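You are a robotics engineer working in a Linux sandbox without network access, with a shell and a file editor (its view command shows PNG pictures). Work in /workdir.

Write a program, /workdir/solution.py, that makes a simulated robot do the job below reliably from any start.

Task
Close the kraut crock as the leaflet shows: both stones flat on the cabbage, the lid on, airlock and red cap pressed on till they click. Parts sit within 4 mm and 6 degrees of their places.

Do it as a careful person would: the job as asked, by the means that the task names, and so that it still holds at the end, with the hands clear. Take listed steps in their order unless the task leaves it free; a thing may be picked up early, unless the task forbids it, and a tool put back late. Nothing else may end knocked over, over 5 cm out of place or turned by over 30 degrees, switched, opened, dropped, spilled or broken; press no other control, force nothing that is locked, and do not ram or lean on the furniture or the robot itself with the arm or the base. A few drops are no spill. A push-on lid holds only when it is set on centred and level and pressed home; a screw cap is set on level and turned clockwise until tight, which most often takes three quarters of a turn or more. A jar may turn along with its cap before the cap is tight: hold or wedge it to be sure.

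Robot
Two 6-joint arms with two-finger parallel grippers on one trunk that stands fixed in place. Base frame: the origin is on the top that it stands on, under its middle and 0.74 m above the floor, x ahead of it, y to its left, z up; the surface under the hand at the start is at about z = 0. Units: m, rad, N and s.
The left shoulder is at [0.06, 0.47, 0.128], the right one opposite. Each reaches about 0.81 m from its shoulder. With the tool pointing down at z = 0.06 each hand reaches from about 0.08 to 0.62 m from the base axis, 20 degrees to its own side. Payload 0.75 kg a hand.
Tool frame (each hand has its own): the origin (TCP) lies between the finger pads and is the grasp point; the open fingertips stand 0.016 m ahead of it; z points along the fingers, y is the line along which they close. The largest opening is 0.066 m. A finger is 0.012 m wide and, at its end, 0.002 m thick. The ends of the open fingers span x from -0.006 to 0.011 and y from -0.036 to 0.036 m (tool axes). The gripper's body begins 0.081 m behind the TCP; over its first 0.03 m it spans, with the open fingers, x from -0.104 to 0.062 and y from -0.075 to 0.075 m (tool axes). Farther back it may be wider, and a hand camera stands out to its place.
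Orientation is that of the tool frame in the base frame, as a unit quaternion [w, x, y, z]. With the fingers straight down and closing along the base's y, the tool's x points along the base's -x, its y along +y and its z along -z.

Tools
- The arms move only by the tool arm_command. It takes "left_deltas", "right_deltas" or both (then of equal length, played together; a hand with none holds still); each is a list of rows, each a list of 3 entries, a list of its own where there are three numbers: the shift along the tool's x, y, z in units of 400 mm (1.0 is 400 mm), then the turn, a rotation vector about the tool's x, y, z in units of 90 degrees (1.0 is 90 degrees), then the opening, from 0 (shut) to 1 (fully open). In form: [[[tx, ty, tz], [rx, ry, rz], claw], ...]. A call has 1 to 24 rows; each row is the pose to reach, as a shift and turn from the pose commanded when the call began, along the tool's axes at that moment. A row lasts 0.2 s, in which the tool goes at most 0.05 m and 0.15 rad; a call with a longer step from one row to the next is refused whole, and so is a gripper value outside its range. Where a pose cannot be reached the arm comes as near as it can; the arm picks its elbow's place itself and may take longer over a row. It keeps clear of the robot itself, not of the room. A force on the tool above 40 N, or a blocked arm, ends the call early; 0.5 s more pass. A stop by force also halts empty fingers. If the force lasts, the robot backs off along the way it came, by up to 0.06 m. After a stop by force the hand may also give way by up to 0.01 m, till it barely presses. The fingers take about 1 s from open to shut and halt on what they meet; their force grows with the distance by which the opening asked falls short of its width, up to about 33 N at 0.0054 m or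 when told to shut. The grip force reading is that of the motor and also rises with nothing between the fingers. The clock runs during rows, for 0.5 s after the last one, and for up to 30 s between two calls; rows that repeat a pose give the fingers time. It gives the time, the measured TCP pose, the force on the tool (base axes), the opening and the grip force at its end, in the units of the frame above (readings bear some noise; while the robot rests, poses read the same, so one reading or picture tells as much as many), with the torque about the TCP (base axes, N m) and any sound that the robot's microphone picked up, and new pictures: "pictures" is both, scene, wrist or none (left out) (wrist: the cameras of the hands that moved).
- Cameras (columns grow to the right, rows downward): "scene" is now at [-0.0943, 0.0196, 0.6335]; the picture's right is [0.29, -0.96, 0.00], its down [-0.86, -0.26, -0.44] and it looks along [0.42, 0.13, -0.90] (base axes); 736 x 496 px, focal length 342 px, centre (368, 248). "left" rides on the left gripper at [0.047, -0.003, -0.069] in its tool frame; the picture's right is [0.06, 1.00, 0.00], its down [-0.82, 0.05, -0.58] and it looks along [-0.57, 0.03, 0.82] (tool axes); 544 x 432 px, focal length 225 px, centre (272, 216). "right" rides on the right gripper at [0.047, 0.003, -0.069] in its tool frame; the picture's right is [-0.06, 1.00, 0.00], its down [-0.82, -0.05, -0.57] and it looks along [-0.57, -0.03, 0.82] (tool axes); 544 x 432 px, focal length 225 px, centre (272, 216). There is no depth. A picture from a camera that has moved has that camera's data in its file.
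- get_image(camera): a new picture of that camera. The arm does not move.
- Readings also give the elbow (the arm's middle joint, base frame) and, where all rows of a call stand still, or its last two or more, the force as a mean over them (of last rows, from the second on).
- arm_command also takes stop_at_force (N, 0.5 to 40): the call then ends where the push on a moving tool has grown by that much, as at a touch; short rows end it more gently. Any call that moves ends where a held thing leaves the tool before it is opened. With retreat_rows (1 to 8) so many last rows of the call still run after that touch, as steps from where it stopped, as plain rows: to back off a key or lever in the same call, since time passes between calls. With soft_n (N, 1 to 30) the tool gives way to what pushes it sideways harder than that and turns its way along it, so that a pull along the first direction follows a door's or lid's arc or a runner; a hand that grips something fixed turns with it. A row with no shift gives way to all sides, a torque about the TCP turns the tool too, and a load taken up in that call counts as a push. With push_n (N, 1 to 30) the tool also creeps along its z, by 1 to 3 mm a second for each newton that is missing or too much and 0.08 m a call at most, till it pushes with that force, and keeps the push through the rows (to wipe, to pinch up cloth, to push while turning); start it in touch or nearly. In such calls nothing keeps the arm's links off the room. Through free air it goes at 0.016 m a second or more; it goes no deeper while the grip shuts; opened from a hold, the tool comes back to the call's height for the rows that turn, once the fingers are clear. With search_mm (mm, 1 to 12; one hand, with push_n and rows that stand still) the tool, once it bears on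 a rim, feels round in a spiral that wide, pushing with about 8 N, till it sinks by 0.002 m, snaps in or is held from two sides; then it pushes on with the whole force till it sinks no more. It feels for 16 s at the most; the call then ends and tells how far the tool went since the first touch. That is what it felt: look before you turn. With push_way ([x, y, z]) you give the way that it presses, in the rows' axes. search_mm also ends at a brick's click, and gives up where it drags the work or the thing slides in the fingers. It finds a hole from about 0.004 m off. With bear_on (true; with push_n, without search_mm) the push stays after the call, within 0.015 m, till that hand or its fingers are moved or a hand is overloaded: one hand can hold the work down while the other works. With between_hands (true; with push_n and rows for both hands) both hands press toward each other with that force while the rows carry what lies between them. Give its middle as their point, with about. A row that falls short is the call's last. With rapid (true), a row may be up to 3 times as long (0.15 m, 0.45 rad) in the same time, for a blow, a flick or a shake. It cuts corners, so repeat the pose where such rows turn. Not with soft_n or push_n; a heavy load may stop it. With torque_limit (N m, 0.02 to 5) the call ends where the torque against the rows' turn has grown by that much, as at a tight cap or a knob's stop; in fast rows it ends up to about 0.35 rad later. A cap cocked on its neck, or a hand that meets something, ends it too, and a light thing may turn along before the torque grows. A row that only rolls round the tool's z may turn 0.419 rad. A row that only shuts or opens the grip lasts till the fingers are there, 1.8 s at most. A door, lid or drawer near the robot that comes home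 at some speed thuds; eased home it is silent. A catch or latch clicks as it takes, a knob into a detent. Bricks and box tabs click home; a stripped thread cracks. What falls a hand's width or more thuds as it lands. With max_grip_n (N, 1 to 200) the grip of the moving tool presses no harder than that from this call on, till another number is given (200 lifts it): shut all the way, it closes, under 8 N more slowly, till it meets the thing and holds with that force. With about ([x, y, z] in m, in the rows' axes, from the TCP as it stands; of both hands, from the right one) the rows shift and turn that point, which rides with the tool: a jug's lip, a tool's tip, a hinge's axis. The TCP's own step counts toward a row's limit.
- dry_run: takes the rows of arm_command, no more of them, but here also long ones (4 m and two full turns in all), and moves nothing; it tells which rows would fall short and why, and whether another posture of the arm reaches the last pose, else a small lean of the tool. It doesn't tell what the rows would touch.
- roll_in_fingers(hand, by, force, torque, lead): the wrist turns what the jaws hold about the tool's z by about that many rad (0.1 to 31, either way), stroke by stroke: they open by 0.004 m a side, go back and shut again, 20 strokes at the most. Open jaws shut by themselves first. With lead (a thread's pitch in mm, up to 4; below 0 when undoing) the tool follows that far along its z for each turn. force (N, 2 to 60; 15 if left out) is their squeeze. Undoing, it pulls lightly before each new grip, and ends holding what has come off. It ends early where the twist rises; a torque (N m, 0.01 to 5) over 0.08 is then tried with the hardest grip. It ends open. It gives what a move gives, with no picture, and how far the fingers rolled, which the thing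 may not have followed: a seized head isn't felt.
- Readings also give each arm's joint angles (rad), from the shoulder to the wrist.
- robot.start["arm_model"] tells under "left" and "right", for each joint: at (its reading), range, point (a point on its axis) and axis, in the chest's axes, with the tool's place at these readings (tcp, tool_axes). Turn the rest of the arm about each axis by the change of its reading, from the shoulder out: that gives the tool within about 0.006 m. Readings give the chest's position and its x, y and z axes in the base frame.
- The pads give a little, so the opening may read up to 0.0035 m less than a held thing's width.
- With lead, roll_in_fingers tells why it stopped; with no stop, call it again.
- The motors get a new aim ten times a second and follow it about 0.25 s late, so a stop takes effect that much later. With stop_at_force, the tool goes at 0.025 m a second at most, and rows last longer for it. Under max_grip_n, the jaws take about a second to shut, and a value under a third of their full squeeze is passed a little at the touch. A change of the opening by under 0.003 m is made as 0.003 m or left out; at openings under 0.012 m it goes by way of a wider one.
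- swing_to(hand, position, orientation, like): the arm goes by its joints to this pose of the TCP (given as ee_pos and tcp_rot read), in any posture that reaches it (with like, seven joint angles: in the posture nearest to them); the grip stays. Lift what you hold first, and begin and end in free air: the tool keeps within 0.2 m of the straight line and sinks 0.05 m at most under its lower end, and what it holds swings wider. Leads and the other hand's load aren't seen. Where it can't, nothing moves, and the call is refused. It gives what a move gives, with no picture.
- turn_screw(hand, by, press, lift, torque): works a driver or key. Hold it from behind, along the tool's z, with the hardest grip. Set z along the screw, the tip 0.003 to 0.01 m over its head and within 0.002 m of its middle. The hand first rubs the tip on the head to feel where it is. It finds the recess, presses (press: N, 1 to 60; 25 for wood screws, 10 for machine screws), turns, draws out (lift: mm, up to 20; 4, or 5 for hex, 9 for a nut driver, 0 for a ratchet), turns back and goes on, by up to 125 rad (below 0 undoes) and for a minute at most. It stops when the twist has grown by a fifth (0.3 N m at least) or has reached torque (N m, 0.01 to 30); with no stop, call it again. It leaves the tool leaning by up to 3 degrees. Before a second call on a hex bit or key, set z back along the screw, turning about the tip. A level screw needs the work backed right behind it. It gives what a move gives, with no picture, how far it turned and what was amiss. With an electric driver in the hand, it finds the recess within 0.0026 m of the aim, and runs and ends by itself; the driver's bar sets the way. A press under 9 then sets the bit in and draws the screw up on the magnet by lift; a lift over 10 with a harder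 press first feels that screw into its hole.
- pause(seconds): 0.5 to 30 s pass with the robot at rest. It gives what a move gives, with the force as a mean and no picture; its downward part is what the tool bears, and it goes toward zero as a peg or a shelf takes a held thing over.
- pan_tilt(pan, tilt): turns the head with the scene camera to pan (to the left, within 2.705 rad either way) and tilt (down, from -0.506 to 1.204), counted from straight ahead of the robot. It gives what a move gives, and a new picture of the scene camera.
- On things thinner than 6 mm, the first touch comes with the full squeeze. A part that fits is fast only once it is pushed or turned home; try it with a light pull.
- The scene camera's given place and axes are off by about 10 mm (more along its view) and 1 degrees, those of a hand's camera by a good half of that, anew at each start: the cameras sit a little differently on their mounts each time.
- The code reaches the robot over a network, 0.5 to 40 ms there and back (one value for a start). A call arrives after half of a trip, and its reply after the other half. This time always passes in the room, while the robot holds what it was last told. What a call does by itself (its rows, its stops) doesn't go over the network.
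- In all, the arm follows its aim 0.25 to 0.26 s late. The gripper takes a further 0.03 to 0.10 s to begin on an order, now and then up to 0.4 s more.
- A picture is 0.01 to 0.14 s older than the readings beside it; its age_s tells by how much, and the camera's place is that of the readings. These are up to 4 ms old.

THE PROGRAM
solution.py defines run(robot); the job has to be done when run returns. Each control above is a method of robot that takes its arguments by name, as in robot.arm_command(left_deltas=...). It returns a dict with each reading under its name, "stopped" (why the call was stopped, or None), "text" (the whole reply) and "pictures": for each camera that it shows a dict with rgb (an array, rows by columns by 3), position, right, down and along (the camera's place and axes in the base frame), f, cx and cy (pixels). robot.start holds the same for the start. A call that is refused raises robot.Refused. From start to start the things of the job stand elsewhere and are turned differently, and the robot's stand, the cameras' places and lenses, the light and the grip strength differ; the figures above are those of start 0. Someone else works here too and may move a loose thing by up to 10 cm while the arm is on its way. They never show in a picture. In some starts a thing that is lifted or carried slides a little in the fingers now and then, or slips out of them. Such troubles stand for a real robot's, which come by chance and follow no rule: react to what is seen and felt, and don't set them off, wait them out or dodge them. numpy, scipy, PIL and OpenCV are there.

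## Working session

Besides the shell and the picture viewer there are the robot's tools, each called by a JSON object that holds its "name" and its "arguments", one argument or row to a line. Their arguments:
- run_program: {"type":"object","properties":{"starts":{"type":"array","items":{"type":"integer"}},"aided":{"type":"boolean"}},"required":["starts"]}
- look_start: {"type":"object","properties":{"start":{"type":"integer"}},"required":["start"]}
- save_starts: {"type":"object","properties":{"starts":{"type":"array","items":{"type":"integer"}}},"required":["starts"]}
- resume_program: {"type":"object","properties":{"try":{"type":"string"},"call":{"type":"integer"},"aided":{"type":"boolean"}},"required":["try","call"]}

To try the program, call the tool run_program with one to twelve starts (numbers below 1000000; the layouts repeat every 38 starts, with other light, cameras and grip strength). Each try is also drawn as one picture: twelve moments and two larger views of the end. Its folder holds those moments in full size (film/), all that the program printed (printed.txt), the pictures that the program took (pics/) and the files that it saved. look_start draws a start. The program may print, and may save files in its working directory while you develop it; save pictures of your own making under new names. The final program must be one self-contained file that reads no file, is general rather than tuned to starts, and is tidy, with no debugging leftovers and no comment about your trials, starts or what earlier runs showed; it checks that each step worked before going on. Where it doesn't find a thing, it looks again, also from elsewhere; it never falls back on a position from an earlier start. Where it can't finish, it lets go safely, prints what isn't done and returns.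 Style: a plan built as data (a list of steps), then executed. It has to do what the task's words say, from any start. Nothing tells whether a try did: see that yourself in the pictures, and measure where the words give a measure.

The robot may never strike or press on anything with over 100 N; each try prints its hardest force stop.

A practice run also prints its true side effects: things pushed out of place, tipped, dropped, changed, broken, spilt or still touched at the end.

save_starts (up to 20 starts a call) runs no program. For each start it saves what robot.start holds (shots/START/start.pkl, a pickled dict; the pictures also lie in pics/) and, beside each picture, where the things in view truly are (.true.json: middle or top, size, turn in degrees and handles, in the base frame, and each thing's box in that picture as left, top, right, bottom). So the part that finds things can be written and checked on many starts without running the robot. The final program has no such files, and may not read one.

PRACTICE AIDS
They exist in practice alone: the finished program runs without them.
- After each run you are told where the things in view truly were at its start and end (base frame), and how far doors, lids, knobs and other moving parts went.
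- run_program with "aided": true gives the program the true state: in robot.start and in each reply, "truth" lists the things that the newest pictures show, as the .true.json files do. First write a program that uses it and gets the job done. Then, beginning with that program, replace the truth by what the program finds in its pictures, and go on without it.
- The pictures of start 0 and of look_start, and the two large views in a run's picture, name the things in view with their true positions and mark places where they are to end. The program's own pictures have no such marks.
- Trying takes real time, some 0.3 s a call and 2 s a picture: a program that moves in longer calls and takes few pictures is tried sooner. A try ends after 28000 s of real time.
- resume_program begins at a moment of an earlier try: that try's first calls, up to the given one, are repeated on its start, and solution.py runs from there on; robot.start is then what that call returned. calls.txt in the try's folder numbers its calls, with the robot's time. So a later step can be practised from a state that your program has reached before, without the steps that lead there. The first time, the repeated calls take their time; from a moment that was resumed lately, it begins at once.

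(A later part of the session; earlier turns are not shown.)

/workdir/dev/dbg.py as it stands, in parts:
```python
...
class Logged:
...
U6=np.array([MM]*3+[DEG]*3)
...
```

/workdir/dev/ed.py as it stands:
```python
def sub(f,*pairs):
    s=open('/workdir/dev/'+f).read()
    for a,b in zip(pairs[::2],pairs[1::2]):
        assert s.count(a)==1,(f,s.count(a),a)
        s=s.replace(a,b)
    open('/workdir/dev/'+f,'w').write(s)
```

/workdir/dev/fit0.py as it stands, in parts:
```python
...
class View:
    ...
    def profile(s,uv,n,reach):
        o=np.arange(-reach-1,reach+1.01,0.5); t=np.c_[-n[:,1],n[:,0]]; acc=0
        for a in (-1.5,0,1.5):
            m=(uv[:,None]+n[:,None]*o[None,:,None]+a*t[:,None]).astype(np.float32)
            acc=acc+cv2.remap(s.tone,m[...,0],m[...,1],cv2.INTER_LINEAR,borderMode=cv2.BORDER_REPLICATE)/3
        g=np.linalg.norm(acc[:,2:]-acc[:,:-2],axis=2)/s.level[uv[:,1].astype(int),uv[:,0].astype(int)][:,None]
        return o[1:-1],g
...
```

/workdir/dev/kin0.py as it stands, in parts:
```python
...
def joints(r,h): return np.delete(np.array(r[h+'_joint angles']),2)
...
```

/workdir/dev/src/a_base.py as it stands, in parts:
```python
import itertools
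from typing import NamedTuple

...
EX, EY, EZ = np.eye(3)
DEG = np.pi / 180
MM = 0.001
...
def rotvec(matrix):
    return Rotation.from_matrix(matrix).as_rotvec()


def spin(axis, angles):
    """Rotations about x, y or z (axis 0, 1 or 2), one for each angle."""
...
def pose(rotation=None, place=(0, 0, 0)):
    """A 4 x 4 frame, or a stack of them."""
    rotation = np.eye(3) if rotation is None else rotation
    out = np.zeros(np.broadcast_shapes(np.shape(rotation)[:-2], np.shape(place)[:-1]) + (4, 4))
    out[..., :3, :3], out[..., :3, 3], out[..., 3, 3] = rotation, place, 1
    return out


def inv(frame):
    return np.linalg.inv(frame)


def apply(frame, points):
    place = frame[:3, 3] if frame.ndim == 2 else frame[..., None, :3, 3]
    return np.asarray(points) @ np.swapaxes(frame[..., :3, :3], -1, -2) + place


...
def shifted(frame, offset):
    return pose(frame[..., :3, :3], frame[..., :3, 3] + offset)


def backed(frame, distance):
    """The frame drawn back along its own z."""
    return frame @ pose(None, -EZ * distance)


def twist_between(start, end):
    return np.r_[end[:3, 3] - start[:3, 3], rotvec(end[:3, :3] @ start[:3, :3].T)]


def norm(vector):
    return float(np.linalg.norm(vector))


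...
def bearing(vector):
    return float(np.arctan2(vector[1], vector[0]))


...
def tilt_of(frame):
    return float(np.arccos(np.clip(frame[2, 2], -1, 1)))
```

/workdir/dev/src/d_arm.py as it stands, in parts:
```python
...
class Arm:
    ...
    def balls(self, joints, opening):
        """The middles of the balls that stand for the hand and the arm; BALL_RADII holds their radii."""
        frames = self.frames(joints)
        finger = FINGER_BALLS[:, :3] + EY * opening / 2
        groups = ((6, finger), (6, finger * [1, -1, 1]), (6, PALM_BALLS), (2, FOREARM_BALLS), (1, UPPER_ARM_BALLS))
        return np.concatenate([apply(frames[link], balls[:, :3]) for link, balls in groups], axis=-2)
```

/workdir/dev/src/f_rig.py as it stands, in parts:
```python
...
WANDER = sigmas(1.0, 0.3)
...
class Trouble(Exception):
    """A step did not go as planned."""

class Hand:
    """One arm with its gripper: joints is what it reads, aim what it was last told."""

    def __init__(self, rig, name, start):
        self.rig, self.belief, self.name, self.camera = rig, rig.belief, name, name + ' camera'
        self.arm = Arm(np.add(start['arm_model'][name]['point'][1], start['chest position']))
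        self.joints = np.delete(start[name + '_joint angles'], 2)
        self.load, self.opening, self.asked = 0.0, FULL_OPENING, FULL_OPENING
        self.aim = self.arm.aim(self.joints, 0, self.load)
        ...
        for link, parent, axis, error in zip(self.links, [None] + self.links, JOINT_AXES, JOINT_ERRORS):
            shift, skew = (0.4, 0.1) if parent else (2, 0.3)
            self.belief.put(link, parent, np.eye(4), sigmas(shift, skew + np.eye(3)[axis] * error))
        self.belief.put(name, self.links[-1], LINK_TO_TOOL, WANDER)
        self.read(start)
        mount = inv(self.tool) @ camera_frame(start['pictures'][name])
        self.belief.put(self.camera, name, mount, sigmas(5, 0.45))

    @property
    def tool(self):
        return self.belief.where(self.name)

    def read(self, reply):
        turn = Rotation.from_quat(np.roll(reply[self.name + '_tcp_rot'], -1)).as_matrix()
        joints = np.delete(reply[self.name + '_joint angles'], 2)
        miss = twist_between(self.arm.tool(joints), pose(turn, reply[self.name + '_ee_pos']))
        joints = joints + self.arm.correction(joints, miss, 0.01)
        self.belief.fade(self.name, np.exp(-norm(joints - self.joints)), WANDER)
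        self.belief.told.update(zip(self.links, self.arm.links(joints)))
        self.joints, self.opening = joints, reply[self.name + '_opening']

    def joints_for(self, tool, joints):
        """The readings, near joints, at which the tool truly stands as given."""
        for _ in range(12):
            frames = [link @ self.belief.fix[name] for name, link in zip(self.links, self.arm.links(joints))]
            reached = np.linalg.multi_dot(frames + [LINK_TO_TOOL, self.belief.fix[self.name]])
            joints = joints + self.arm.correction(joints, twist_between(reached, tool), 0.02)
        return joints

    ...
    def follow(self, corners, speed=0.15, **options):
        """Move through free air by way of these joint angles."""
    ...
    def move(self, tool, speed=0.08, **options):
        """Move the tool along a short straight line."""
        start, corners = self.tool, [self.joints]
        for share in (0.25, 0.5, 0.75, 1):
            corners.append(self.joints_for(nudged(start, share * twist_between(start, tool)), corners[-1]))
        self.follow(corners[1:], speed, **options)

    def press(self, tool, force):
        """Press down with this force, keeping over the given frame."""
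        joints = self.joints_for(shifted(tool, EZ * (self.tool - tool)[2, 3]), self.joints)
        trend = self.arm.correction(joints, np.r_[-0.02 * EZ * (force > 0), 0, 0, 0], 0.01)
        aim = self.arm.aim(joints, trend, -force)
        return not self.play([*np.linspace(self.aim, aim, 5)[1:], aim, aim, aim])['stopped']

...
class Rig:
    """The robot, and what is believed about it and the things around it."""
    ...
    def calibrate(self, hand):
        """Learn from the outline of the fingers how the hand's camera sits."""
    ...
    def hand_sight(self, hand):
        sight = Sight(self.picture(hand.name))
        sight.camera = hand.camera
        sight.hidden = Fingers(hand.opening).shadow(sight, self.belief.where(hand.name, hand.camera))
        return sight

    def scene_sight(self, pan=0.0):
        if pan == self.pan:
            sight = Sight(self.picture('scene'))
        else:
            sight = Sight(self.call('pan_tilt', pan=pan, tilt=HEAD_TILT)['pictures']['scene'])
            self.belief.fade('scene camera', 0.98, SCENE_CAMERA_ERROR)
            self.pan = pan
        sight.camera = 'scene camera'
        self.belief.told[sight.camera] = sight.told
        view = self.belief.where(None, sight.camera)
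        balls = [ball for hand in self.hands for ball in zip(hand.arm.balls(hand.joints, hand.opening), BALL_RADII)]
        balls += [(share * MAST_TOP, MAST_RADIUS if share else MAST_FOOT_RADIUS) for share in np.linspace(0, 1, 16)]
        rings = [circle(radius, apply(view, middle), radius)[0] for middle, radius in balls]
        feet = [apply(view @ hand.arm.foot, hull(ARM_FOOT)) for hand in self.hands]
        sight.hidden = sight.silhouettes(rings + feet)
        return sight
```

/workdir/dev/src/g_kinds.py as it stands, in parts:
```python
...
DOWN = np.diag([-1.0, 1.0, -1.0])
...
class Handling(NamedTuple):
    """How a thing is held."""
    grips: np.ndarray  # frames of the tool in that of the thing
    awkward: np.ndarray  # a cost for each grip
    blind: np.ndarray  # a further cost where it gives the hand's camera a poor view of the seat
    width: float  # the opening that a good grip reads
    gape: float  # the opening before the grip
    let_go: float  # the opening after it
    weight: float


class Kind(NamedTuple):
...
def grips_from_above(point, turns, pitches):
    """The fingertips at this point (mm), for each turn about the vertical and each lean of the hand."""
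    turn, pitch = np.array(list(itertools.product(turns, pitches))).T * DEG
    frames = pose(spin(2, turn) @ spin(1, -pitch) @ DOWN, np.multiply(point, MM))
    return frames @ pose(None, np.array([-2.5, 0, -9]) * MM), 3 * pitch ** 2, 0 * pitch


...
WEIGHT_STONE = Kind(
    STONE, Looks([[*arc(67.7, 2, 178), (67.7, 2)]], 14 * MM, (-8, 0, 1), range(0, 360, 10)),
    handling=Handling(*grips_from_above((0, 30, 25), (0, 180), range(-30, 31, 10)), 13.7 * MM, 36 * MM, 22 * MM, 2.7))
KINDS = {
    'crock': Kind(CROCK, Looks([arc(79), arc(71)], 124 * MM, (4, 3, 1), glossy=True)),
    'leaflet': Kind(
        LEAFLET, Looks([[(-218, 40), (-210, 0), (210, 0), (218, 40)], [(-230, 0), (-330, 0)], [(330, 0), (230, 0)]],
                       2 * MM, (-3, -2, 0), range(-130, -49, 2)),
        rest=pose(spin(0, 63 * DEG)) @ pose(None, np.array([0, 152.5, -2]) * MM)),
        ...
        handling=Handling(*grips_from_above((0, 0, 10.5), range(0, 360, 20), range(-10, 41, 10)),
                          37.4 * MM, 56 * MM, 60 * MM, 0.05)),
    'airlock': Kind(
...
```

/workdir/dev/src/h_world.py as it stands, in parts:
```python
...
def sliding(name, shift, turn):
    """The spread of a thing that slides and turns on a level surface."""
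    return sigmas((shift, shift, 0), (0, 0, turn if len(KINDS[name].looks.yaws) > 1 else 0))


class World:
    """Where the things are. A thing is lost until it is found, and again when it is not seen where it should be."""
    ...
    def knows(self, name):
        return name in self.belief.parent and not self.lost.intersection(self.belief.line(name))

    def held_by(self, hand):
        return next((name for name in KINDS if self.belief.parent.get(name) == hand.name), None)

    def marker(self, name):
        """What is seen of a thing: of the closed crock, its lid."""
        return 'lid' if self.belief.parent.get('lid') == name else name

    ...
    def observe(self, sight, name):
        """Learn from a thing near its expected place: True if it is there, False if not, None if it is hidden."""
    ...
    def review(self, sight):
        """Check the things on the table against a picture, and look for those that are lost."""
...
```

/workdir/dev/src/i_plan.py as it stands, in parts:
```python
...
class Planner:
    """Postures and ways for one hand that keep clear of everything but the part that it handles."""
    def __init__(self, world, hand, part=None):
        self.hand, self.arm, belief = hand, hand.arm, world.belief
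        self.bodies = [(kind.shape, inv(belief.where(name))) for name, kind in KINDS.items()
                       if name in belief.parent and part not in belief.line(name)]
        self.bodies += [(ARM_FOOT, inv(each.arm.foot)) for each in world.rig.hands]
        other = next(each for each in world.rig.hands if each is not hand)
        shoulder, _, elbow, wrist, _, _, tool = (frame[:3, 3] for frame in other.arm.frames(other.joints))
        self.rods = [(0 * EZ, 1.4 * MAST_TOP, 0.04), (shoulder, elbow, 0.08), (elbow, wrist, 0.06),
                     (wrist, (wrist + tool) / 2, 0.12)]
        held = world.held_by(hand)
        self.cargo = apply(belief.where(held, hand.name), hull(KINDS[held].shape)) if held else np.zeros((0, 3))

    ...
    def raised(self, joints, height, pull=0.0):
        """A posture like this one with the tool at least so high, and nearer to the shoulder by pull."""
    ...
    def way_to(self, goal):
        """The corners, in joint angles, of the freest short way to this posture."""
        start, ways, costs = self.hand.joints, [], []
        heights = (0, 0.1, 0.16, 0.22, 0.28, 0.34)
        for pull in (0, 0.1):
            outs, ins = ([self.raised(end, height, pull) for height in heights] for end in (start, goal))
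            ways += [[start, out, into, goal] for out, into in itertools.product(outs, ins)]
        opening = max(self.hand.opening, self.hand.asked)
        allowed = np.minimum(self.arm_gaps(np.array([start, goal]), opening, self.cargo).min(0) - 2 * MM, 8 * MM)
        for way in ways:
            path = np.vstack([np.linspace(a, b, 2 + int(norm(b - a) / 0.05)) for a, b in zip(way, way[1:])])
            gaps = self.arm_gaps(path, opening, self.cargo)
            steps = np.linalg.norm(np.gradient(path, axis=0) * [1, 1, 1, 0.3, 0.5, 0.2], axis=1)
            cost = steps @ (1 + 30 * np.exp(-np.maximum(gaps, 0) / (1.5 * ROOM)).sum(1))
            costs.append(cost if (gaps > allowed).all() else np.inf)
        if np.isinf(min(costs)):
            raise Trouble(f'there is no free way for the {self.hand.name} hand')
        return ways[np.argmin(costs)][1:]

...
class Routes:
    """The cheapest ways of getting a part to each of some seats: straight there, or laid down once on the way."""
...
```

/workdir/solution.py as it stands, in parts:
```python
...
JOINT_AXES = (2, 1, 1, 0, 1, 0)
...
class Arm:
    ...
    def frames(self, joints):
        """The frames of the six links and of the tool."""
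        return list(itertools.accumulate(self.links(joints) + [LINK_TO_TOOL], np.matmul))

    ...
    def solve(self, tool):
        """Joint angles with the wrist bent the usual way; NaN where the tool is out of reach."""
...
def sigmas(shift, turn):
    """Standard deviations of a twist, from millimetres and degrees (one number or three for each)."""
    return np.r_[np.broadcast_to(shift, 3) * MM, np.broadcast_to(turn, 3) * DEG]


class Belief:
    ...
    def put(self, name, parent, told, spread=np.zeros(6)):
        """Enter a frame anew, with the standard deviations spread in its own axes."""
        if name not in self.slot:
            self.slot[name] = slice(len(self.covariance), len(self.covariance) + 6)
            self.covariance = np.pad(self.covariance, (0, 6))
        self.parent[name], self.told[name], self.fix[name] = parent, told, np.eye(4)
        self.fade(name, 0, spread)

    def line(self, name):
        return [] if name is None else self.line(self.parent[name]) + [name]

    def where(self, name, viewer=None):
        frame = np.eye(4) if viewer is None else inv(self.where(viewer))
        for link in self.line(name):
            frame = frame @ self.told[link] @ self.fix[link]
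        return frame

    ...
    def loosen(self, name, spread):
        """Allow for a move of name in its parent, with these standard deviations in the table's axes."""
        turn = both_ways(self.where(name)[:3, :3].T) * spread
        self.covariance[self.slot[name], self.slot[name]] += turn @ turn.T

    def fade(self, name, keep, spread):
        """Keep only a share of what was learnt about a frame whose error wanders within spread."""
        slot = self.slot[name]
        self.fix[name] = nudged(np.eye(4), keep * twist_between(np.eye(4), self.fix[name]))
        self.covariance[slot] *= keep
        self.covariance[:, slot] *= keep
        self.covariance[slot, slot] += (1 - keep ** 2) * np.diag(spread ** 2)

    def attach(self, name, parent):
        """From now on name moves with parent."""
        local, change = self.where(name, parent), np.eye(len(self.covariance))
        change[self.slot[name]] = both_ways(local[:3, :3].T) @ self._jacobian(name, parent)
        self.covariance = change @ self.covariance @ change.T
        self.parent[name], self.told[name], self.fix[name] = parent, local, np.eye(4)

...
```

```bash
cd /workdir/dev; python - <<'E'
from ed import sub
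sub('src/f_rig.py','''    def read(self, reply):''','''    @property
    def posture(self):
        """The joint angles with what was learnt about their errors."""
        errors = [rotvec(self.belief.fix[link][:3, :3])[axis] for link, axis in zip(self.links, JOINT_AXES)]
        return self.joints + errors * self.arm.senses

    def read(self, reply):''','hand.arm.balls(hand.joints,','hand.arm.balls(hand.posture,')
sub('src/i_plan.py','other.arm.frames(other.joints)','other.arm.frames(other.posture)','start, ways, costs = self.hand.joints,','start, ways, costs = self.hand.posture,')
E
cat > src/j_job.py <<'E'


# ---------------------------------------------------------------- the job

class Step(NamedTuple):
    part: str
    onto: str
    way: tuple  # where the part halts for a look: (y, z) from its seat, and how closely, in millimetres
    landmarks: tuple = ()  # what shows the hand's camera where the seat is; without any the scene camera helps
    facing: str = None  # the part whose flat edge it has to face
    clicks: bool = False


STONE_WAY = ((-6, 85, None), (-6, 60, 2.5), (-1, 21, 1.5), (0, 5, 1.5))
PLAN = [
    Step('stone 1', 'crock', STONE_WAY, ('crock',), facing='stone 2'),
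    Step('stone 2', 'crock', STONE_WAY, ('crock', 'stone 1'), facing='stone 1'),
    Step('lid', 'crock', ((0, 40, None), (0, 14, 1.5))),
    Step('airlock', 'lid', ((45, 38, None), (0, 26, 1.2), (0, 17, 1.5), (0, 10, None)), ('lid',), clicks=True),
    Step('cap', 'airlock', ((0, 40, None), (0, 15, 1.2), (0, 7, None)), ('lid', 'airlock'), clicks=True),
]
TABLE_WAY = ((0, 35, None), (0, 7, 3))
SEATING_FORCES, CLICKING_FORCES, TOP_FORCES = (1, 3), (3, 6, 9, 12, 15, 18, 22, 26), (4, 9, 14, 19, 24, 28, 32)
SEAT_TOLERANCE, TILT_TOLERANCE = 3.5 * MM, 4.5 * DEG
ATTEMPTS = 8
HALF_TURN = pose(spin(2, np.pi))


class Job:
    def __init__(self, robot):
        self.rig = Rig(robot)
        self.world, self.belief = World(self.rig), self.rig.belief
        self.random, self.done = np.random.default_rng(0), []

    # Moving about

    def travel(self, hand, posture):
        *corners, _ = Planner(self.world, hand, self.world.held_by(hand)).way_to(posture)
        errors = hand.posture - hand.joints
        hand.follow([*(corners - errors), hand.joints_for(hand.arm.tool(posture), posture - errors)])

    def park(self, hand):
        posture = hand.arm.solve(hand.arm.foot @ pose(DOWN, (0.22, 0, 0.28)))
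        if abs(posture - hand.posture).max() > 0.2:
            self.travel(hand, posture)

    def steer(self, hand, target, look, tolerance, carried=None):
        """Move and look, until the tool, or the part that it carries, stands at target() within tolerance."""
        for _ in range(4):
            hand.move(target() @ self.belief.where(hand.name, carried or hand.name), speed=0.06)
            before = target()
            look()
            if norm((target() - before)[:3, 3]) > 0.025:
                raise Trouble('the goal has moved')
            miss = norm(twist_between(self.belief.where(carried or hand.name), target()) * MISS_WEIGHTS)
            if tolerance is None or miss < tolerance * MM:
                return
        if miss > 2.5 * tolerance * MM:
            raise Trouble(f'the {hand.name} hand does not get to its place')

    # Looking

    def sights(self):
        """Pictures of the table from more and more places."""
        yield self.rig.scene_sight()
        for hand in self.rig.hands:
            yield self.rig.hand_sight(hand)
        for hand in self.rig.hands:
            self.park(hand)
        for pan in (0.0, 0.6, -0.6):
            yield self.rig.scene_sight(pan)
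        for hand in (hand for hand in self.rig.hands if not self.world.held_by(hand)):
            for swing, reach, pitch in LOOKOUTS:
                frame = pose(spin(2, -hand.arm.side * swing)) @ pose(spin(1, -pitch) @ DOWN, (reach, 0, 0.3))
                with contextlib.suppress(Blocked):
                    self.travel(hand, hand.arm.solve(hand.arm.foot @ frame))
                    yield self.rig.hand_sight(hand)
            self.park(hand)

    def survey(self, names):
        for sight in self.sights():
            self.world.review(sight)
            if all(map(self.world.knows, names)):
                return
        raise Trouble('not found: ' + ', '.join(name for name in names if not self.world.knows(name)))

    def expect(self, sight, names):
        """Learn from these things in a picture; they have to be about where they were."""
        for name in names:
            if self.world.observe(sight, name) is False:
                if self.belief.line(name)[0] not in KINDS:
                    self.belief.loosen(name, sigmas(6, 10))
                    if self.world.observe(sight, name) is not False:
                        continue
                elif name == 'airlock' and name in self.done:
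                    continue
                elif KINDS[name] is WEIGHT_STONE or self.belief.parent[name] is None:
                    self.world.lost.add(name)
                raise Trouble(f'the {name} is not seen where it should be')

    # Taking and putting

    def choose(self, step, whim):
        """The hand, its grip, the seat, and the spot on the table where the part is to be laid first, if any."""
        support, rise = self.belief.where(step.onto), step.way[0][1] * MM
        seats = pose(spin(2, np.arange(0, 360, 15) * DEG), EZ * SEAT_HEIGHTS[step.part])
        later = 0

        def routes(name, frames):
            return Routes(self.world, name, support @ frames, rise, lambda count: whim * self.random.random(count))

        if step.facing in self.done:
            seats = self.opposite(step.facing)[None]
        elif step.facing:
            later = np.minimum(routes(step.facing, seats @ HALF_TURN).costs, 50)
        mine = routes(step.part, seats)
        best = np.argmin(mine.costs + later)
        if np.isinf(mine.costs[best]):
            raise Trouble(f'no hand can bring the {step.part} to its seat')
        return *mine.choices[mine.first[best]], seats[best], mine.stops[best]

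    def opposite(self, stone):
        """The seat in the crock that this stone leaves free."""
        frame = self.belief.where(stone, 'crock')
        return pose(spin(2, bearing(-frame[:3, 0])), (*frame[:2, 3] / 2, SEAT_HEIGHTS[stone]))

    def fetch(self, hand, name, grip):
        handling = KINDS[name].handling

        def look():
            self.expect(self.rig.hand_sight(hand), [name])

        hand.asked = handling.let_go if self.belief.parent[name] else handling.gape
        self.travel(hand, hand.arm.solve(backed(self.belief.where(name) @ grip, 0.07)))
        look()
        for distance, tolerance in ((0.028, 3), (0, 1.5)):
            self.steer(hand, lambda: backed(self.belief.where(name) @ grip, distance), look, tolerance)
        hand.grip(0)
        if abs(hand.opening - handling.width) > 3 * MM:
            raise Trouble(f'the grip on the {name} missed')
        self.belief.attach(name, hand.name)
        self.belief.loosen(name, sigmas(1.5, 2.5))
        hand.load = handling.weight
        hand.move(shifted(hand.tool, EZ * 0.04))
        self.belief.fade(hand.name, 0.5, WANDER)
        look()

    def lay(self, hand, step, seat):
        """Bring the held part down on a seat (a frame in what it goes onto) and let go. Tells if it clicked."""
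        name, clicks = step.part, self.rig.clicks

        def above(side, height):
            frame = self.belief.where(step.onto) @ (self.opposite(step.facing) if step.facing in self.done else seat)
            return shifted(frame, (frame[:3, 1] * side + EZ * height) * MM)

        def tool_at(frame):
            return frame @ self.belief.where(hand.name, name)

        self.travel(hand, hand.arm.solve(tool_at(above(*step.way[0][:2]))))
        self.watch(hand, step)
        for side, height, tolerance in step.way[1:]:
            self.steer(hand, lambda: above(side, height), lambda: self.watch(hand, step), tolerance, name)
        if not step.clicks:
            hand.move(tool_at(above(0, 0)), speed=0.04)
        for force in CLICKING_FORCES if step.clicks else SEATING_FORCES:
            if force > KINDS[name].handling.hold or not hand.press(tool_at(above(0, 0)), force):
                break
            if self.rig.clicks > clicks:
                break
        hand.load = 0
        hand.press(hand.tool, 0)
        self.belief.attach(name, step.onto)
        self.belief.loosen(name, sigmas((1.5, 1.5, 4), 2))
        hand.grip(KINDS[name].handling.let_go)
        self.belief.fade(hand.name, 0.5, WANDER)
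        hand.move(backed(hand.tool, 0.065))
        return self.rig.clicks > clicks

    def watch(self, hand, step):
        """Look at a part and at its seat."""
        self.belief.loosen(step.part, sigmas(0.3, 0.5))
        self.expect(self.rig.hand_sight(hand), [step.part, *step.landmarks])
        if step.onto and not step.landmarks:
            sight = self.rig.scene_sight()
            self.world.observe(sight, step.part)
            self.expect(sight, [self.world.marker(step.onto)])

    def settle(self, name, support, height, centred=False):
        """A part that was let go rests level at the height of its support."""
        frame = self.belief.where(name, support)
        rest = KINDS[name].rest if support is None else np.eye(4)
        spot = frame @ inv(rest)
        place = EZ * height + (0 if centred else spot[:3, 3] * [1, 1, 0])
        self.belief.put(name, support, pose(spin(2, bearing(spot[:3, 0])), place) @ rest)
        self.belief.loosen(name, sliding(name, 5 if support is None else 0.3 if centred else 1, 2))

    def press_from_above(self, step):
        """Press a part home with the tips of the shut fingers. Tells if it clicked."""
        clicks, top = self.rig.clicks, KINDS[step.part].shape.profile[:, 1].max()
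        grips, awkward, _ = grips_from_above((0, 0, top / MM), range(0, 360, 15), range(0, 41, 10))
        grips = backed(grips, 7 * MM)
        costs = np.array([Planner(self.world, hand, step.part).costs(self.belief.where(step.part) @ grips, 0, 0.02)
                          + awkward for hand in self.rig.hands])
        which, best = np.unravel_index(costs.argmin(), costs.shape)
        hand = self.use(self.rig.hands[which])

        def above(height):
            return shifted(self.belief.where(step.part) @ grips[best], EZ * height)

        hand.asked = 0
        self.travel(hand, hand.arm.solve(above(0.035)))
        self.watch(hand, step)
        self.steer(hand, lambda: above(0.006), lambda: self.watch(hand, step), 2)
        hand.move(above(0), speed=0.04)
        for force in TOP_FORCES:
            if not hand.press(above(0), force) or self.rig.clicks > clicks:
                break
        hand.press(hand.tool, 0)
        hand.move(above(0.04))
        return hand, self.rig.clicks > clicks

    def use(self, hand):
        for other in self.rig.hands:
            if other is not hand:
                self.park(other)
        return hand

    # One step of the plan

    def attempt(self, step, whim):
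        """Move the part once. Tells if it now sits on its seat; else it has been laid where it is easier to take."""
        name = step.part
        self.survey([each for each in (name, step.onto, step.facing) if each])
        hand, grip, seat, stop = self.choose(step, whim)
        if not self.world.held_by(hand):
            lookout = hand.arm.solve(backed(self.belief.where(name) @ grip, 0.07))
            self.travel(self.use(hand), Planner(self.world, hand).raised(lookout, 0.17))
            self.world.review(self.rig.hand_sight(hand))
            if not self.world.knows(name):
                raise Trouble(f'the {name} is not seen where it should be')
            hand, grip, seat, stop = self.choose(step, whim)
            self.fetch(self.use(hand), name, grip)
        if stop is not None:
            self.lay(hand, Step(name, None, TABLE_WAY), stop)
            self.settle(name, None, 0)
            return False
        clicked = self.lay(hand, step, seat)
        self.watch(hand, step)
        if step.clicks and not clicked:
            self.check(step, slack=9 * MM)
            hand, clicked = self.press_from_above(step)
            self.watch(hand, step)
        self.check(step, slack=2 * MM * clicked)
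        if step.clicks and not clicked:
            raise Trouble(f'the {name} did not click')
        self.settle(name, step.onto, SEAT_HEIGHTS[name], step.clicks)
        return True

    def check(self, step, slack):
        frame = shifted(self.belief.where(step.part, step.onto), -EZ * SEAT_HEIGHTS[step.part])
        if max(norm(frame[:2, 3]), abs(frame[2, 3]) - slack) > SEAT_TOLERANCE or tilt_of(frame) > TILT_TOLERANCE:
            raise Trouble(f'the {step.part} does not sit right')

    def recover(self):
        """Bring the hands into free air after a step that went wrong."""
        for hand in self.rig.hands:
            name = self.world.held_by(hand)
            if name and hand.opening < KINDS[name].handling.width - 8 * MM:
                self.settle(name, None, 0)
                self.world.lost.add(name)
                name, hand.load = None, 0
            hand.rest()
            if name:
                hand.move(shifted(hand.tool, EZ * 0.03))
            elif hand.tool[2, 3] < 0.26:
                hand.grip(hand.asked or hand.opening + 10 * MM)
                hand.move(backed(hand.tool, 0.05))

    def carry_out(self, step):
        troubles = 0
        for _ in range(ATTEMPTS):
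            try:
                if self.attempt(step, whim=max(0, troubles - 1)):
                    self.done.append(step.part)
                    return True
            except Trouble as trouble:
                print(f'{step.part}: {trouble}')
                troubles += 1
                with contextlib.suppress(Trouble):
                    self.recover()
        return False

    def begin(self):
        for hand in self.rig.hands:
            known = self.rig.calibrate(hand)
            self.park(hand)
            if not known:
                self.rig.calibrate(hand)

    def finish(self):
        """Lay down what is still held and draw the hands clear."""
        for hand in self.rig.hands:
            with contextlib.suppress(Trouble):
                self.park(hand)


def run(robot):
    job = Job(robot)
    job.begin()
    for step in PLAN:
        if not job.carry_out(step):
            break
    job.finish()
    left = [step.part for step in PLAN if step.part not in job.done]
    print('Not done: ' + ', '.join(left) if left else 'The crock is closed.')
E
python - <<'E'
from ed import sub
sub('src/j_job.py','''ATTEMPTS = 8
''','''MISS_WEIGHTS = np.array([1, 1, 0.6, 0.04, 0.04, 0.04])
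LOOKOUTS = ((-0.5, 0.25, 0), (0.1, 0.4, 0.2), (0.7, 0.48, 0.4), (0.8, 0.3, 0), (1.3, 0.28, 0))  # swing, reach, pitch
ATTEMPTS = 8
''')
sub('src/a_base.py','import itertools\n','import contextlib\nimport itertools\n')
sub('src/f_rig.py','''class Hand:''','''class Blocked(Trouble):
    """There is no free way for a hand."""


class Hand:''')
sub('src/i_plan.py',"raise Trouble(f'there is no free","raise Blocked(f'there is no free",'''        start, ways, costs =''','''        if np.isnan(goal).any():
            raise Blocked(f'the {self.hand.name} hand does not reach that far')
        start, ways, costs =''')
sub('src/g_kinds.py','''    weight: float
''','''    weight: float
    hold: float = 26  # the push that the grip passes on without sliding
''','60 * MM, 0.05)','60 * MM, 0.05, hold=15)')
E
cat > trace.py <<'E'

# ---- development only: tracing
import time as _time
TRUE={'crock':'kraut crock','lid':'crock lid','airlock':'airlock','cap':'airlock cap','stone 1':'weight stone','stone 2':'weight stone','block':'drilled block','leaflet':'kraut crock leaflet'}
CEN={'crock':(0,0,.0625),'lid':(0,0,.0195),'airlock':(0,0,.038),'cap':(0,0,.007),'stone 1':(0,.035,.017),'stone 2':(0,.035,.017),'block':(0,0,.014),'leaflet':(0,.01,-.024)}
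_J=[None]; _M=[None]
def _no(): return len(_J[0].rig.robot.log)-1
def _err(n):
    job=_J[0]; c=apply(job.belief.where(n),CEN[n]); ts=[t for t in job.rig.robot.last.get('truth') or [] if t['name']==TRUE[n]]
    if not ts: return 'at %s'%(c*1e3)
    t=min(ts,key=lambda t:norm(t['centre']-c)); return 'true %s t%d err %s'%((np.array(t['centre'])*1e3).round().astype(int),t['tilt'],(c-t['centre'])*1e3)
def _wrap(cls,name,before=None,after=None):
    f=getattr(cls,name)
    def g(*a,**k):
        x=before(*a,**k) if before else None
        r=f(*a,**k)
        if after: after(x,r,*a,**k)
        return r
    setattr(cls,name,g)
_fit=fit
def fit(sight,shape,guess,spread,screens=()):
    m=_fit(sight,shape,guess,spread,screens); _M[0]=(m,guess); return m
_S=[]
_wrap(Belief,'surprise',after=lambda x,r,*a:_S.append(r))
def _b_obs(*a,**k): _M[0]=None; _S.clear()
def _a_obs(x,r,w,sight,n,*a,**k):
    if _M[0]: m,g=_M[0]; print('    see #%d'%_no(),sight.camera[:1],n,r,'q%.2f sh%.2f'%(m.quality,m.share),'sur',np.round(_S[:1]+_S[-1:]).astype(int),twist_between(g,m.frame)/U6,_err(n))
_wrap(World,'observe',_b_obs,_a_obs)
_wrap(World,'best_match',after=lambda x,r,w,sight,n,*a:print('    find #%d'%_no(),sight.camera[:1],n,'merit %.2f'%r[0],('q%.2f sh%.2f %s'%(r[1].quality,r[1].share,apply(r[2],CEN[n])*1e3)) if r[1] else ''))
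_wrap(Rig,'calibrate',after=lambda x,r,rig,h:print('  calibrate',h.name,'q%.2f'%_M[0][0].quality))
_wrap(Hand,'move',after=lambda x,r,h,T,**k:print('  move #%d'%_no(),h.name[0],T[:3,3]*1e3,'miss',twist_between(T,h.tool)/U6,'F',np.array(h.rig.reply[h.name+'_wrist_force']),'o%.1f'%(h.opening*1e3)))
_wrap(Hand,'press',after=lambda x,r,h,T,f:print('  press #%d'%_no(),f,'miss',twist_between(T,h.tool)/U6,'F',np.array(h.rig.reply[h.name+'_wrist_force']),'o%.1f'%(h.opening*1e3)))
_wrap(Hand,'grip',after=lambda x,r,h,o,**k:print('  grip #%d'%_no(),'%.1f -> %.1f'%(o*1e3,h.opening*1e3),h.rig.reply[h.name+'_grasp_force']))
_wrap(Job,'travel',after=lambda x,r,j,h,q,**k:print('  travel #%d'%_no(),h.name[0],h.tool[:3,3]*1e3,h.joints.round(2).tolist(),'miss',((q-h.posture)*1e3).round()))
_wrap(Job,'choose',after=lambda x,r,j,st,*a:print(' choose',st.part,r[0].name,'tool z',(j.belief.where(st.part)@r[1])[:3,2].round(2).tolist(),'RELAY %s'%(r[3][:3,3]*1e3) if r[3] is not None else ''))
_wrap(Job,'attempt',before=lambda j,st,**k:print('ATTEMPT',st.part,'#%d'%_no(),'t',j.rig.reply['time_s'],'cpu %.0f'%_time.process_time()))
_wrap(Job,'check',before=lambda j,st,*a,**k:print('CHECK',st.part,(j.belief.where(st.part,st.onto)[:3,3]-EZ*SEAT_HEIGHTS[st.part])*1e3,'tilt %.1f'%(tilt_of(j.belief.where(st.part,st.onto))/DEG)))
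_wrap(Job,'__init__',before=lambda j,r:_J.__setitem__(0,j))
_run0=run
def run(robot): _run0(Logged(robot))
E
cat > quiet.py <<'E'
import builtins as _b, traceback as _tb
def print(*a,**k):
    with open('dev.txt','a') as f: _b.print(*a,**k,file=f)
    if str(a[0]).startswith(('Not done','The crock is')): _b.print(*a)
_run=run
def run(robot):
    try: _run(robot)
    except Exception as e: print(_tb.format_exc()); _b.print('EXC',repr(e)[:150])
E
./build.sh dbg.py trace.py quiet.py; wc -l ../solution.py
```

```text
1563 ../solution.py
```

{"name": "run_program", "arguments": {
  "starts": [9],
  "aided": true
}}

```text
start 9: the program ran to its end; ended at 289 s after 185 calls; force stops 0; side effects: none; picture: runs/013_start9/film.png
truly, at the start (base frame, m): kraut crock middle [0.292, -0.072, 0.063], turned -98.0 degrees; weight stone middle [0.247, 0.126, 0.017], turned -155.0 degrees; weight stone middle [0.195, 0.341, 0.017], turned -92.0 degrees; crock lid middle [0.197, -0.298, 0.02], turned -29.0 degrees; airlock middle [0.414, -0.51, 0.016], turned -129.0 degrees; airlock cap middle [0.34, -0.572, 0.007], turned 171.0 degrees; kraut crock leaflet middle [0.539, 0.013, 0.133], turned -78.0 degrees; drilled block middle [0.31, -0.461, 0.014], turned -89.0 degrees
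truly, at the end (base frame, m): kraut crock middle [0.292, -0.072, 0.063], turned -98.0 degrees; weight stone middle [0.321, -0.055, 0.089], turned -59.0 degrees; weight stone middle [0.261, -0.085, 0.089], turned 120.0 degrees; crock lid middle [0.291, -0.073, 0.137], turned -118.0 degrees; airlock middle [0.291, -0.073, 0.174], turned 179.0 degrees; airlock cap middle [0.291, -0.073, 0.209], turned 128.0 degrees; drilled block middle [0.31, -0.461, 0.014], turned -89.0 degrees
The crock is closed.
```

```bash
cd /workdir/runs/013_start9; cut -c1-150 dev.txt | sed 's/  */ /g' | grep -v "^ move" | awk 'NR<45 || /ATTEMPT|CHECK|press|False|None|heard/' | head -120
```

```text
 calibrate left q0.76
 travel #2 l [281.1 468.3 278.5] [0.01, -0.44, 1.83, -0.0, 1.75, 0.01] miss [-12. -7. 0. 4. 1. -11.]
 calibrate right q0.88
 travel #4 r [ 280.1 -467.9 279.7] [0.01, -0.44, 1.83, -0.0, 1.76, 0.01] miss [-11. -2. 1. 2. -1. -13.]
ATTEMPT stone 1 #4 t 8.1 cpu 1
 find #5 s crock merit 1.62 q0.71 sh1.00 [283. -72. 62.5]
 find #5 s leaflet merit 1.43 q0.89 sh0.95 [534.5 4.8 133. ]
 find #5 s lid merit 1.67 q0.76 sh1.00 [ 202. -291. 19.5]
 find #5 s stone 1 merit 1.82 q0.87 sh1.00 [256. 126.1 17. ]
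 find #5 s stone 2 merit 1.66 q0.70 sh1.00 [207. 342. 17.]
 find #5 s cap merit 1.89 q0.98 sh1.00 [ 337. -564. 7.]
 find #5 s airlock merit 1.35 q0.70 sh1.00 [ 415. -510. 16.]
 find #5 s block merit 1.88 q0.95 sh1.00 [ 310. -456. 14.]
 choose stone 1 left tool z [-0.31, -0.14, -0.94] 
 travel #7 l [277.2 144.8 168.2] [0.82, 0.18, 1.58, 0.33, 1.5, -1.95] miss [ 1. 5. -13. 3. 9. 2.]
 see #8 l crock True q0.90 sh0.12 sur [2 2] [ 2.5 30.9 17.8 -2.6 -1.1 1.9] true [292 -72 63] t0 err [ 4.5 1.2 -0.5]
 see #8 l stone 1 True q0.89 sh1.00 sur [19 19] [-5.3 1.3 -0.6 -2.5 0.5 0. ] true [247 126 17] t0 err [7.5 4. 0. ]
 see #8 l stone 2 True q0.93 sh0.52 sur [14 14] [-2.7 -5.9 3.8 -1.9 0.7 1.2] true [195 341 17] t0 err [11.3 5.2 0. ]
 choose stone 1 left tool z [-0.31, -0.14, -0.94] 
 travel #9 l [275.7 148.1 101.2] [0.82, 0.23, 1.73, 0.4, 1.32, -2.05] miss [ 4. 2. 4. 5. -8. 4.]
 see #10 l stone 1 True q0.86 sh0.89 sur [12 12] [ 0.4 -0.1 -1.9 -1.4 0.8 0.6] true [247 126 17] t0 err [8.3 6.4 0. ]
 see #12 l stone 1 True q0.77 sh0.69 sur [6 6] [ 0.1 0.7 -1.5 -0.7 0.4 0.1] true [247 126 17] t0 err [9.6 6.1 0. ]
 see #14 l stone 1 True q0.74 sh0.61 sur [4 4] [ 0.3 0.2 -0.5 -0.7 0.2 0.1] true [247 126 17] t0 err [9.7 5.3 0. ]
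 grip #15 0.0 -> 13.6 33.5
 see #17 l stone 1 True q0.75 sh0.45 sur [0 0] [ 0. -0.3 0.1 -0.8 0.4 0.4] true [245 127 56] t0 err [10.7 5.7 0.4]
 travel #19 l [321.9 -55.9 191.1] [1.1, 0.62, 0.8, 0.08, 1.4, 0.02] miss [ 3. 8. -16. -4. 11. 1.]
 see #20 l stone 1 True q0.71 sh0.44 sur [5 5] [-0.2 0.9 -0.2 0.7 -0.6 -0.4] true [311 -60 172] t1 err [14.7 7.3 1. ]
 see #20 l crock True q0.86 sh0.38 sur [3 3] [ 9.6 0.1 -0.2 0.2 0.3 0.8] true [292 -72 63] t0 err [ 5.9 1.5 -0.5]
 see #22 l stone 1 True q0.77 sh0.43 sur [1 1] [-0.1 -0. -0.3 -0.2 -0.1 -0.2] true [315 -57 150] t0 err [7.4 1.2 0.2]
 see #22 l crock True q0.85 sh0.40 sur [1 1] [ 0.6 0.5 0.2 -0.2 0. 0.1] true [292 -72 63] t0 err [ 5.8 1.6 -0.5]
 see #24 l stone 1 True q0.70 sh0.40 sur [16 16] [-0.1 1.4 0.2 1.7 -1. -0.9] true [324 -55 112] t1 err [7.5 0.2 0.9]
 see #24 l crock True q0.89 sh0.29 sur [1 1] [ 0.5 -0.6 -0.4 0. 0. 0.1] true [292 -72 63] t0 err [ 5.6 1.8 -0.5]
 see #26 l stone 1 True q0.70 sh0.45 sur [3 3] [ 0. 0.4 0.8 -0. 0.1 -0.1] true [321 -53 109] t2 err [ 6.9 -0.4 1.1]
 see #26 l crock True q0.89 sh0.29 sur [1 1] [-0.6 0.3 -0.1 -0. -0.1 -0.2] true [292 -72 63] t0 err [ 5.6 2. -0.5]
 see #28 l stone 1 True q0.71 sh0.44 sur [4 4] [ 0.1 -0. 1.2 -0.1 0.4 -0.1] true [321 -52 94] t2 err [ 7.2 -0.4 0.2]
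 see #28 l crock True q0.87 sh0.26 sur [0 0] [ 0.1 -0.1 0.1 -0.1 0. 0. ] true [292 -72 63] t0 err [ 5.6 2. -0.5]
 press #30 1 miss [ 0.5 -1.3 0.6 -0.4 0.1 0.2] F [ 1.9 -3.1 5.4] o13.6
 press #31 3 miss [ 0.5 -1.3 0.5 -0.5 -0. 0.2] F [ 0.7 -2.4 10.1] o13.6
 press #32 0 miss [ 0.5 -1.1 -0.1 -0.4 -0.2 0. ] F [ 2.3 -3.3 2.9] o13.6
 grip #33 22.0 -> 21.6 0.2
 see #35 l stone 1 True q0.86 sh0.63 sur [1 1] [-0.5 -1.5 -0.7 0.6 0.1 0.2] true [321 -55 89] t0 err [ 7.3 0.2 -0.3]
 see #35 l crock True q0.82 sh0.58 sur [0 0] [ 0.3 0.3 -0. 0. 0. 0.1] true [292 -72 63] t0 err [ 5.7 2. -0.5]
CHECK stone 1 [ 0.2 -2.5 -0.4] tilt 0.4
ATTEMPT stone 2 #35 t 58.5 cpu 10
 press #69 1 miss [0.7 0.9 0.3 0.1 0.1 0.2] F [-1. 1.9 -0.1] o13.6
 press #70 3 miss [ 0.8 1.1 -0.4 0.3 -0. 0.2] F [-0.6 1.3 5.3] o13.6
 press #71 0 miss [-0. 1. -0. 0.3 0.1 0. ] F [-1.5 3.4 -2.2] o13.6
CHECK stone 2 [ 0.9 2.3 -0.5] tilt 0.4
ATTEMPT lid #74 t 113.6 cpu 19
 press #97 1 miss [-2.9 0.5 1.6 -0.1 0.1 0.6] F [-3.4 0.4 -0.6] o39.6
 press #98 3 miss [-2.9 0.5 1.3 -0.1 0.1 0.6] F [-3.4 -3.8 4.5] o39.6
 press #99 0 miss [ 0. -0.1 0.1 -0. 0. -0. ] F [-2.2 -2.9 -2. ] o39.6
CHECK lid [-3. 0.4 1.9] tilt 0.3
ATTEMPT airlock #103 t 160.9 cpu 26
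 press #134 3 miss [-0.1 -0.2 7.4 -0. 0.3 -0.1] F [0.3 0. 1.4] o30.4
 press #135 6 miss [-0.5 0.1 0.8 -0.3 0.6 -0.4] F [1.2 0.3 2.5] o30.4
 press #136 9 miss [-0.5 -0.1 0.6 0.2 -0.3 0. ] F [-0.3 2. 10.9] o30.4
 press #137 12 miss [-0.4 0.1 0.5 0.2 -0.2 0. ] F [ 0. -0.4 14.8] o30.4
 press #138 15 miss [-0.5 -0. 0.3 0.3 -0.3 0. ] F [ 0.1 0.2 16.5] o30.4
 #139 arm_command None ['heard: snap']
 press #139 18 miss [-0.1 -0.5 -0.3 0.2 -0.2 0. ] F [ 0.6 -0.2 20.1] o30.4
 press #140 0 miss [-0. -0.2 0.1 0. -0.1 0. ] F [ 1.5 3.2 -0.5] o30.4
CHECK airlock [ 0.2 0.8 -0.3] tilt 1.0
ATTEMPT cap #143 t 217.7 cpu 33
 press #164 3 miss [-0.4 -0.3 6.3 -0. 0. -0. ] F [1.3 0.4 0.6] o37.2
 press #165 6 miss [ 0. -0.8 6. -0.2 -0.1 -0. ] F [-0.3 -0.6 0.4] o37.2
 press #166 9 miss [ 0.3 -0.6 2.5 -0.5 0.2 -0. ] F [1.2 2. 1.8] o37.2
 press #167 12 miss [-0. -1. -1.1 -0.6 0.1 -0.1] F [ 1.5 2.7 11.2] o37.1
 press #168 15 miss [-0.1 -1.2 -1.3 -0.3 -0.1 0. ] F [-0.8 0.1 13.6] o37.1
 press #169 0 miss [ 0.4 0.5 0.5 0.3 0. -0.1] F [1.2 2.5 4.6] o37.1
CHECK cap [-0.3 -0.5 -1.1] tilt 0.5
 press #178 4 miss [-0.2 0.8 1.8 0.4 -0.3 0.1] F [0.8 1.7 4.1] o0.0
 press #179 9 miss [-0.5 0.3 1.6 0.2 -0. 0. ] F [1. 3.1 7.6] o0.0
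 press #180 14 miss [-0.6 0.3 1.2 0.1 -0.1 0.1] F [ 1.3 2.5 14.2] o0.0
 #181 arm_command None ['heard: snap']
 press #181 19 miss [-0.3 0.8 0.2 0.1 -0.1 0.1] F [ 1.2 3.3 19.2] o0.0
 press #182 0 miss [-0.9 0.6 1. 0.2 0.1 0.1] F [-0.1 0.3 -0.3] o0.0
 see #184 r airlock False q0.44 sh0.80 sur [] [-0.1 -2.3 -1.8 -4.2 0.6 0.7] true [291 -73 174] t0 err [4.5 3.5 0.9]
CHECK cap [ 0.1 -0.6 -1.6] tilt 0.8
```

```bash
cd /workdir/dev; cat > summ.py <<'E'
import sys,glob,re
for d in sorted(glob.glob(f'/workdir/runs/{sys.argv[1]}_*'),key=lambda d:int(re.findall(r'start(\d+)',d)[0])):
    L=[re.sub(' +',' ',l.rstrip()) for l in open(d+'/dev.txt')]; out=[]; no=0
    for i,l in enumerate(L):
        m=re.search(r'#(\d+)',l); no=m.group(1) if m else no
        if l.startswith('CHECK'): out.append(re.sub(r'stone ','s',l[6:]).replace(' tilt ','t').replace('[ ','[').replace(' ]',']').replace(' [','['))
        elif 'RELAY' in l and (not out or out[-1]!='RELAY'): out.append('RELAY')
        elif 'heard' in l: out.append(re.search(r'heard: ([^\']*)',l).group(1)+('@'+L[i+1].split()[2] if L[i+1].startswith(' press') else '#'+no))
        elif l.startswith(' #'): out.append('\n     '+l[:110])
        elif l and l[0]!=' ' and not l.startswith('ATTEMPT'): out.append(('\n     #%s '%no+l[:120]+'\n    ') if 'is closed' not in l else 'OK')
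    print(d.split('/')[-1],re.sub(r'\n *\n','\n',' '.join(out)))
E
cat > show.sh <<'E'
#!/bin/bash
# show.sh RUN from to : trace lines between call numbers
awk -v a=$2 -v b=$3 '{ if (match($0,/#[0-9]+/)) n=substr($0,RSTART+1,RLENGTH-1)+0; if (n>=a && n<=b) print }' /workdir/runs/$1/dev.txt | sed 's/  */ /g; s/\[ /[/g; s/ \]/]/g' | cut -c1-170
E
chmod +x show.sh; python summ.py 013
```

```text
013_start9 s1[0.2 -2.5 -0.4]t0.4 s2[0.9 2.3 -0.5]t0.4 RELAY lid[-3. 0.4 1.9]t0.3 snap@18 airlock[0.2 0.8 -0.3]t1.0 cap[-0.3 -0.5 -1.1]t0.5 snap@19 cap[0.1 -0.6 -1.6]t0.8 OK
```

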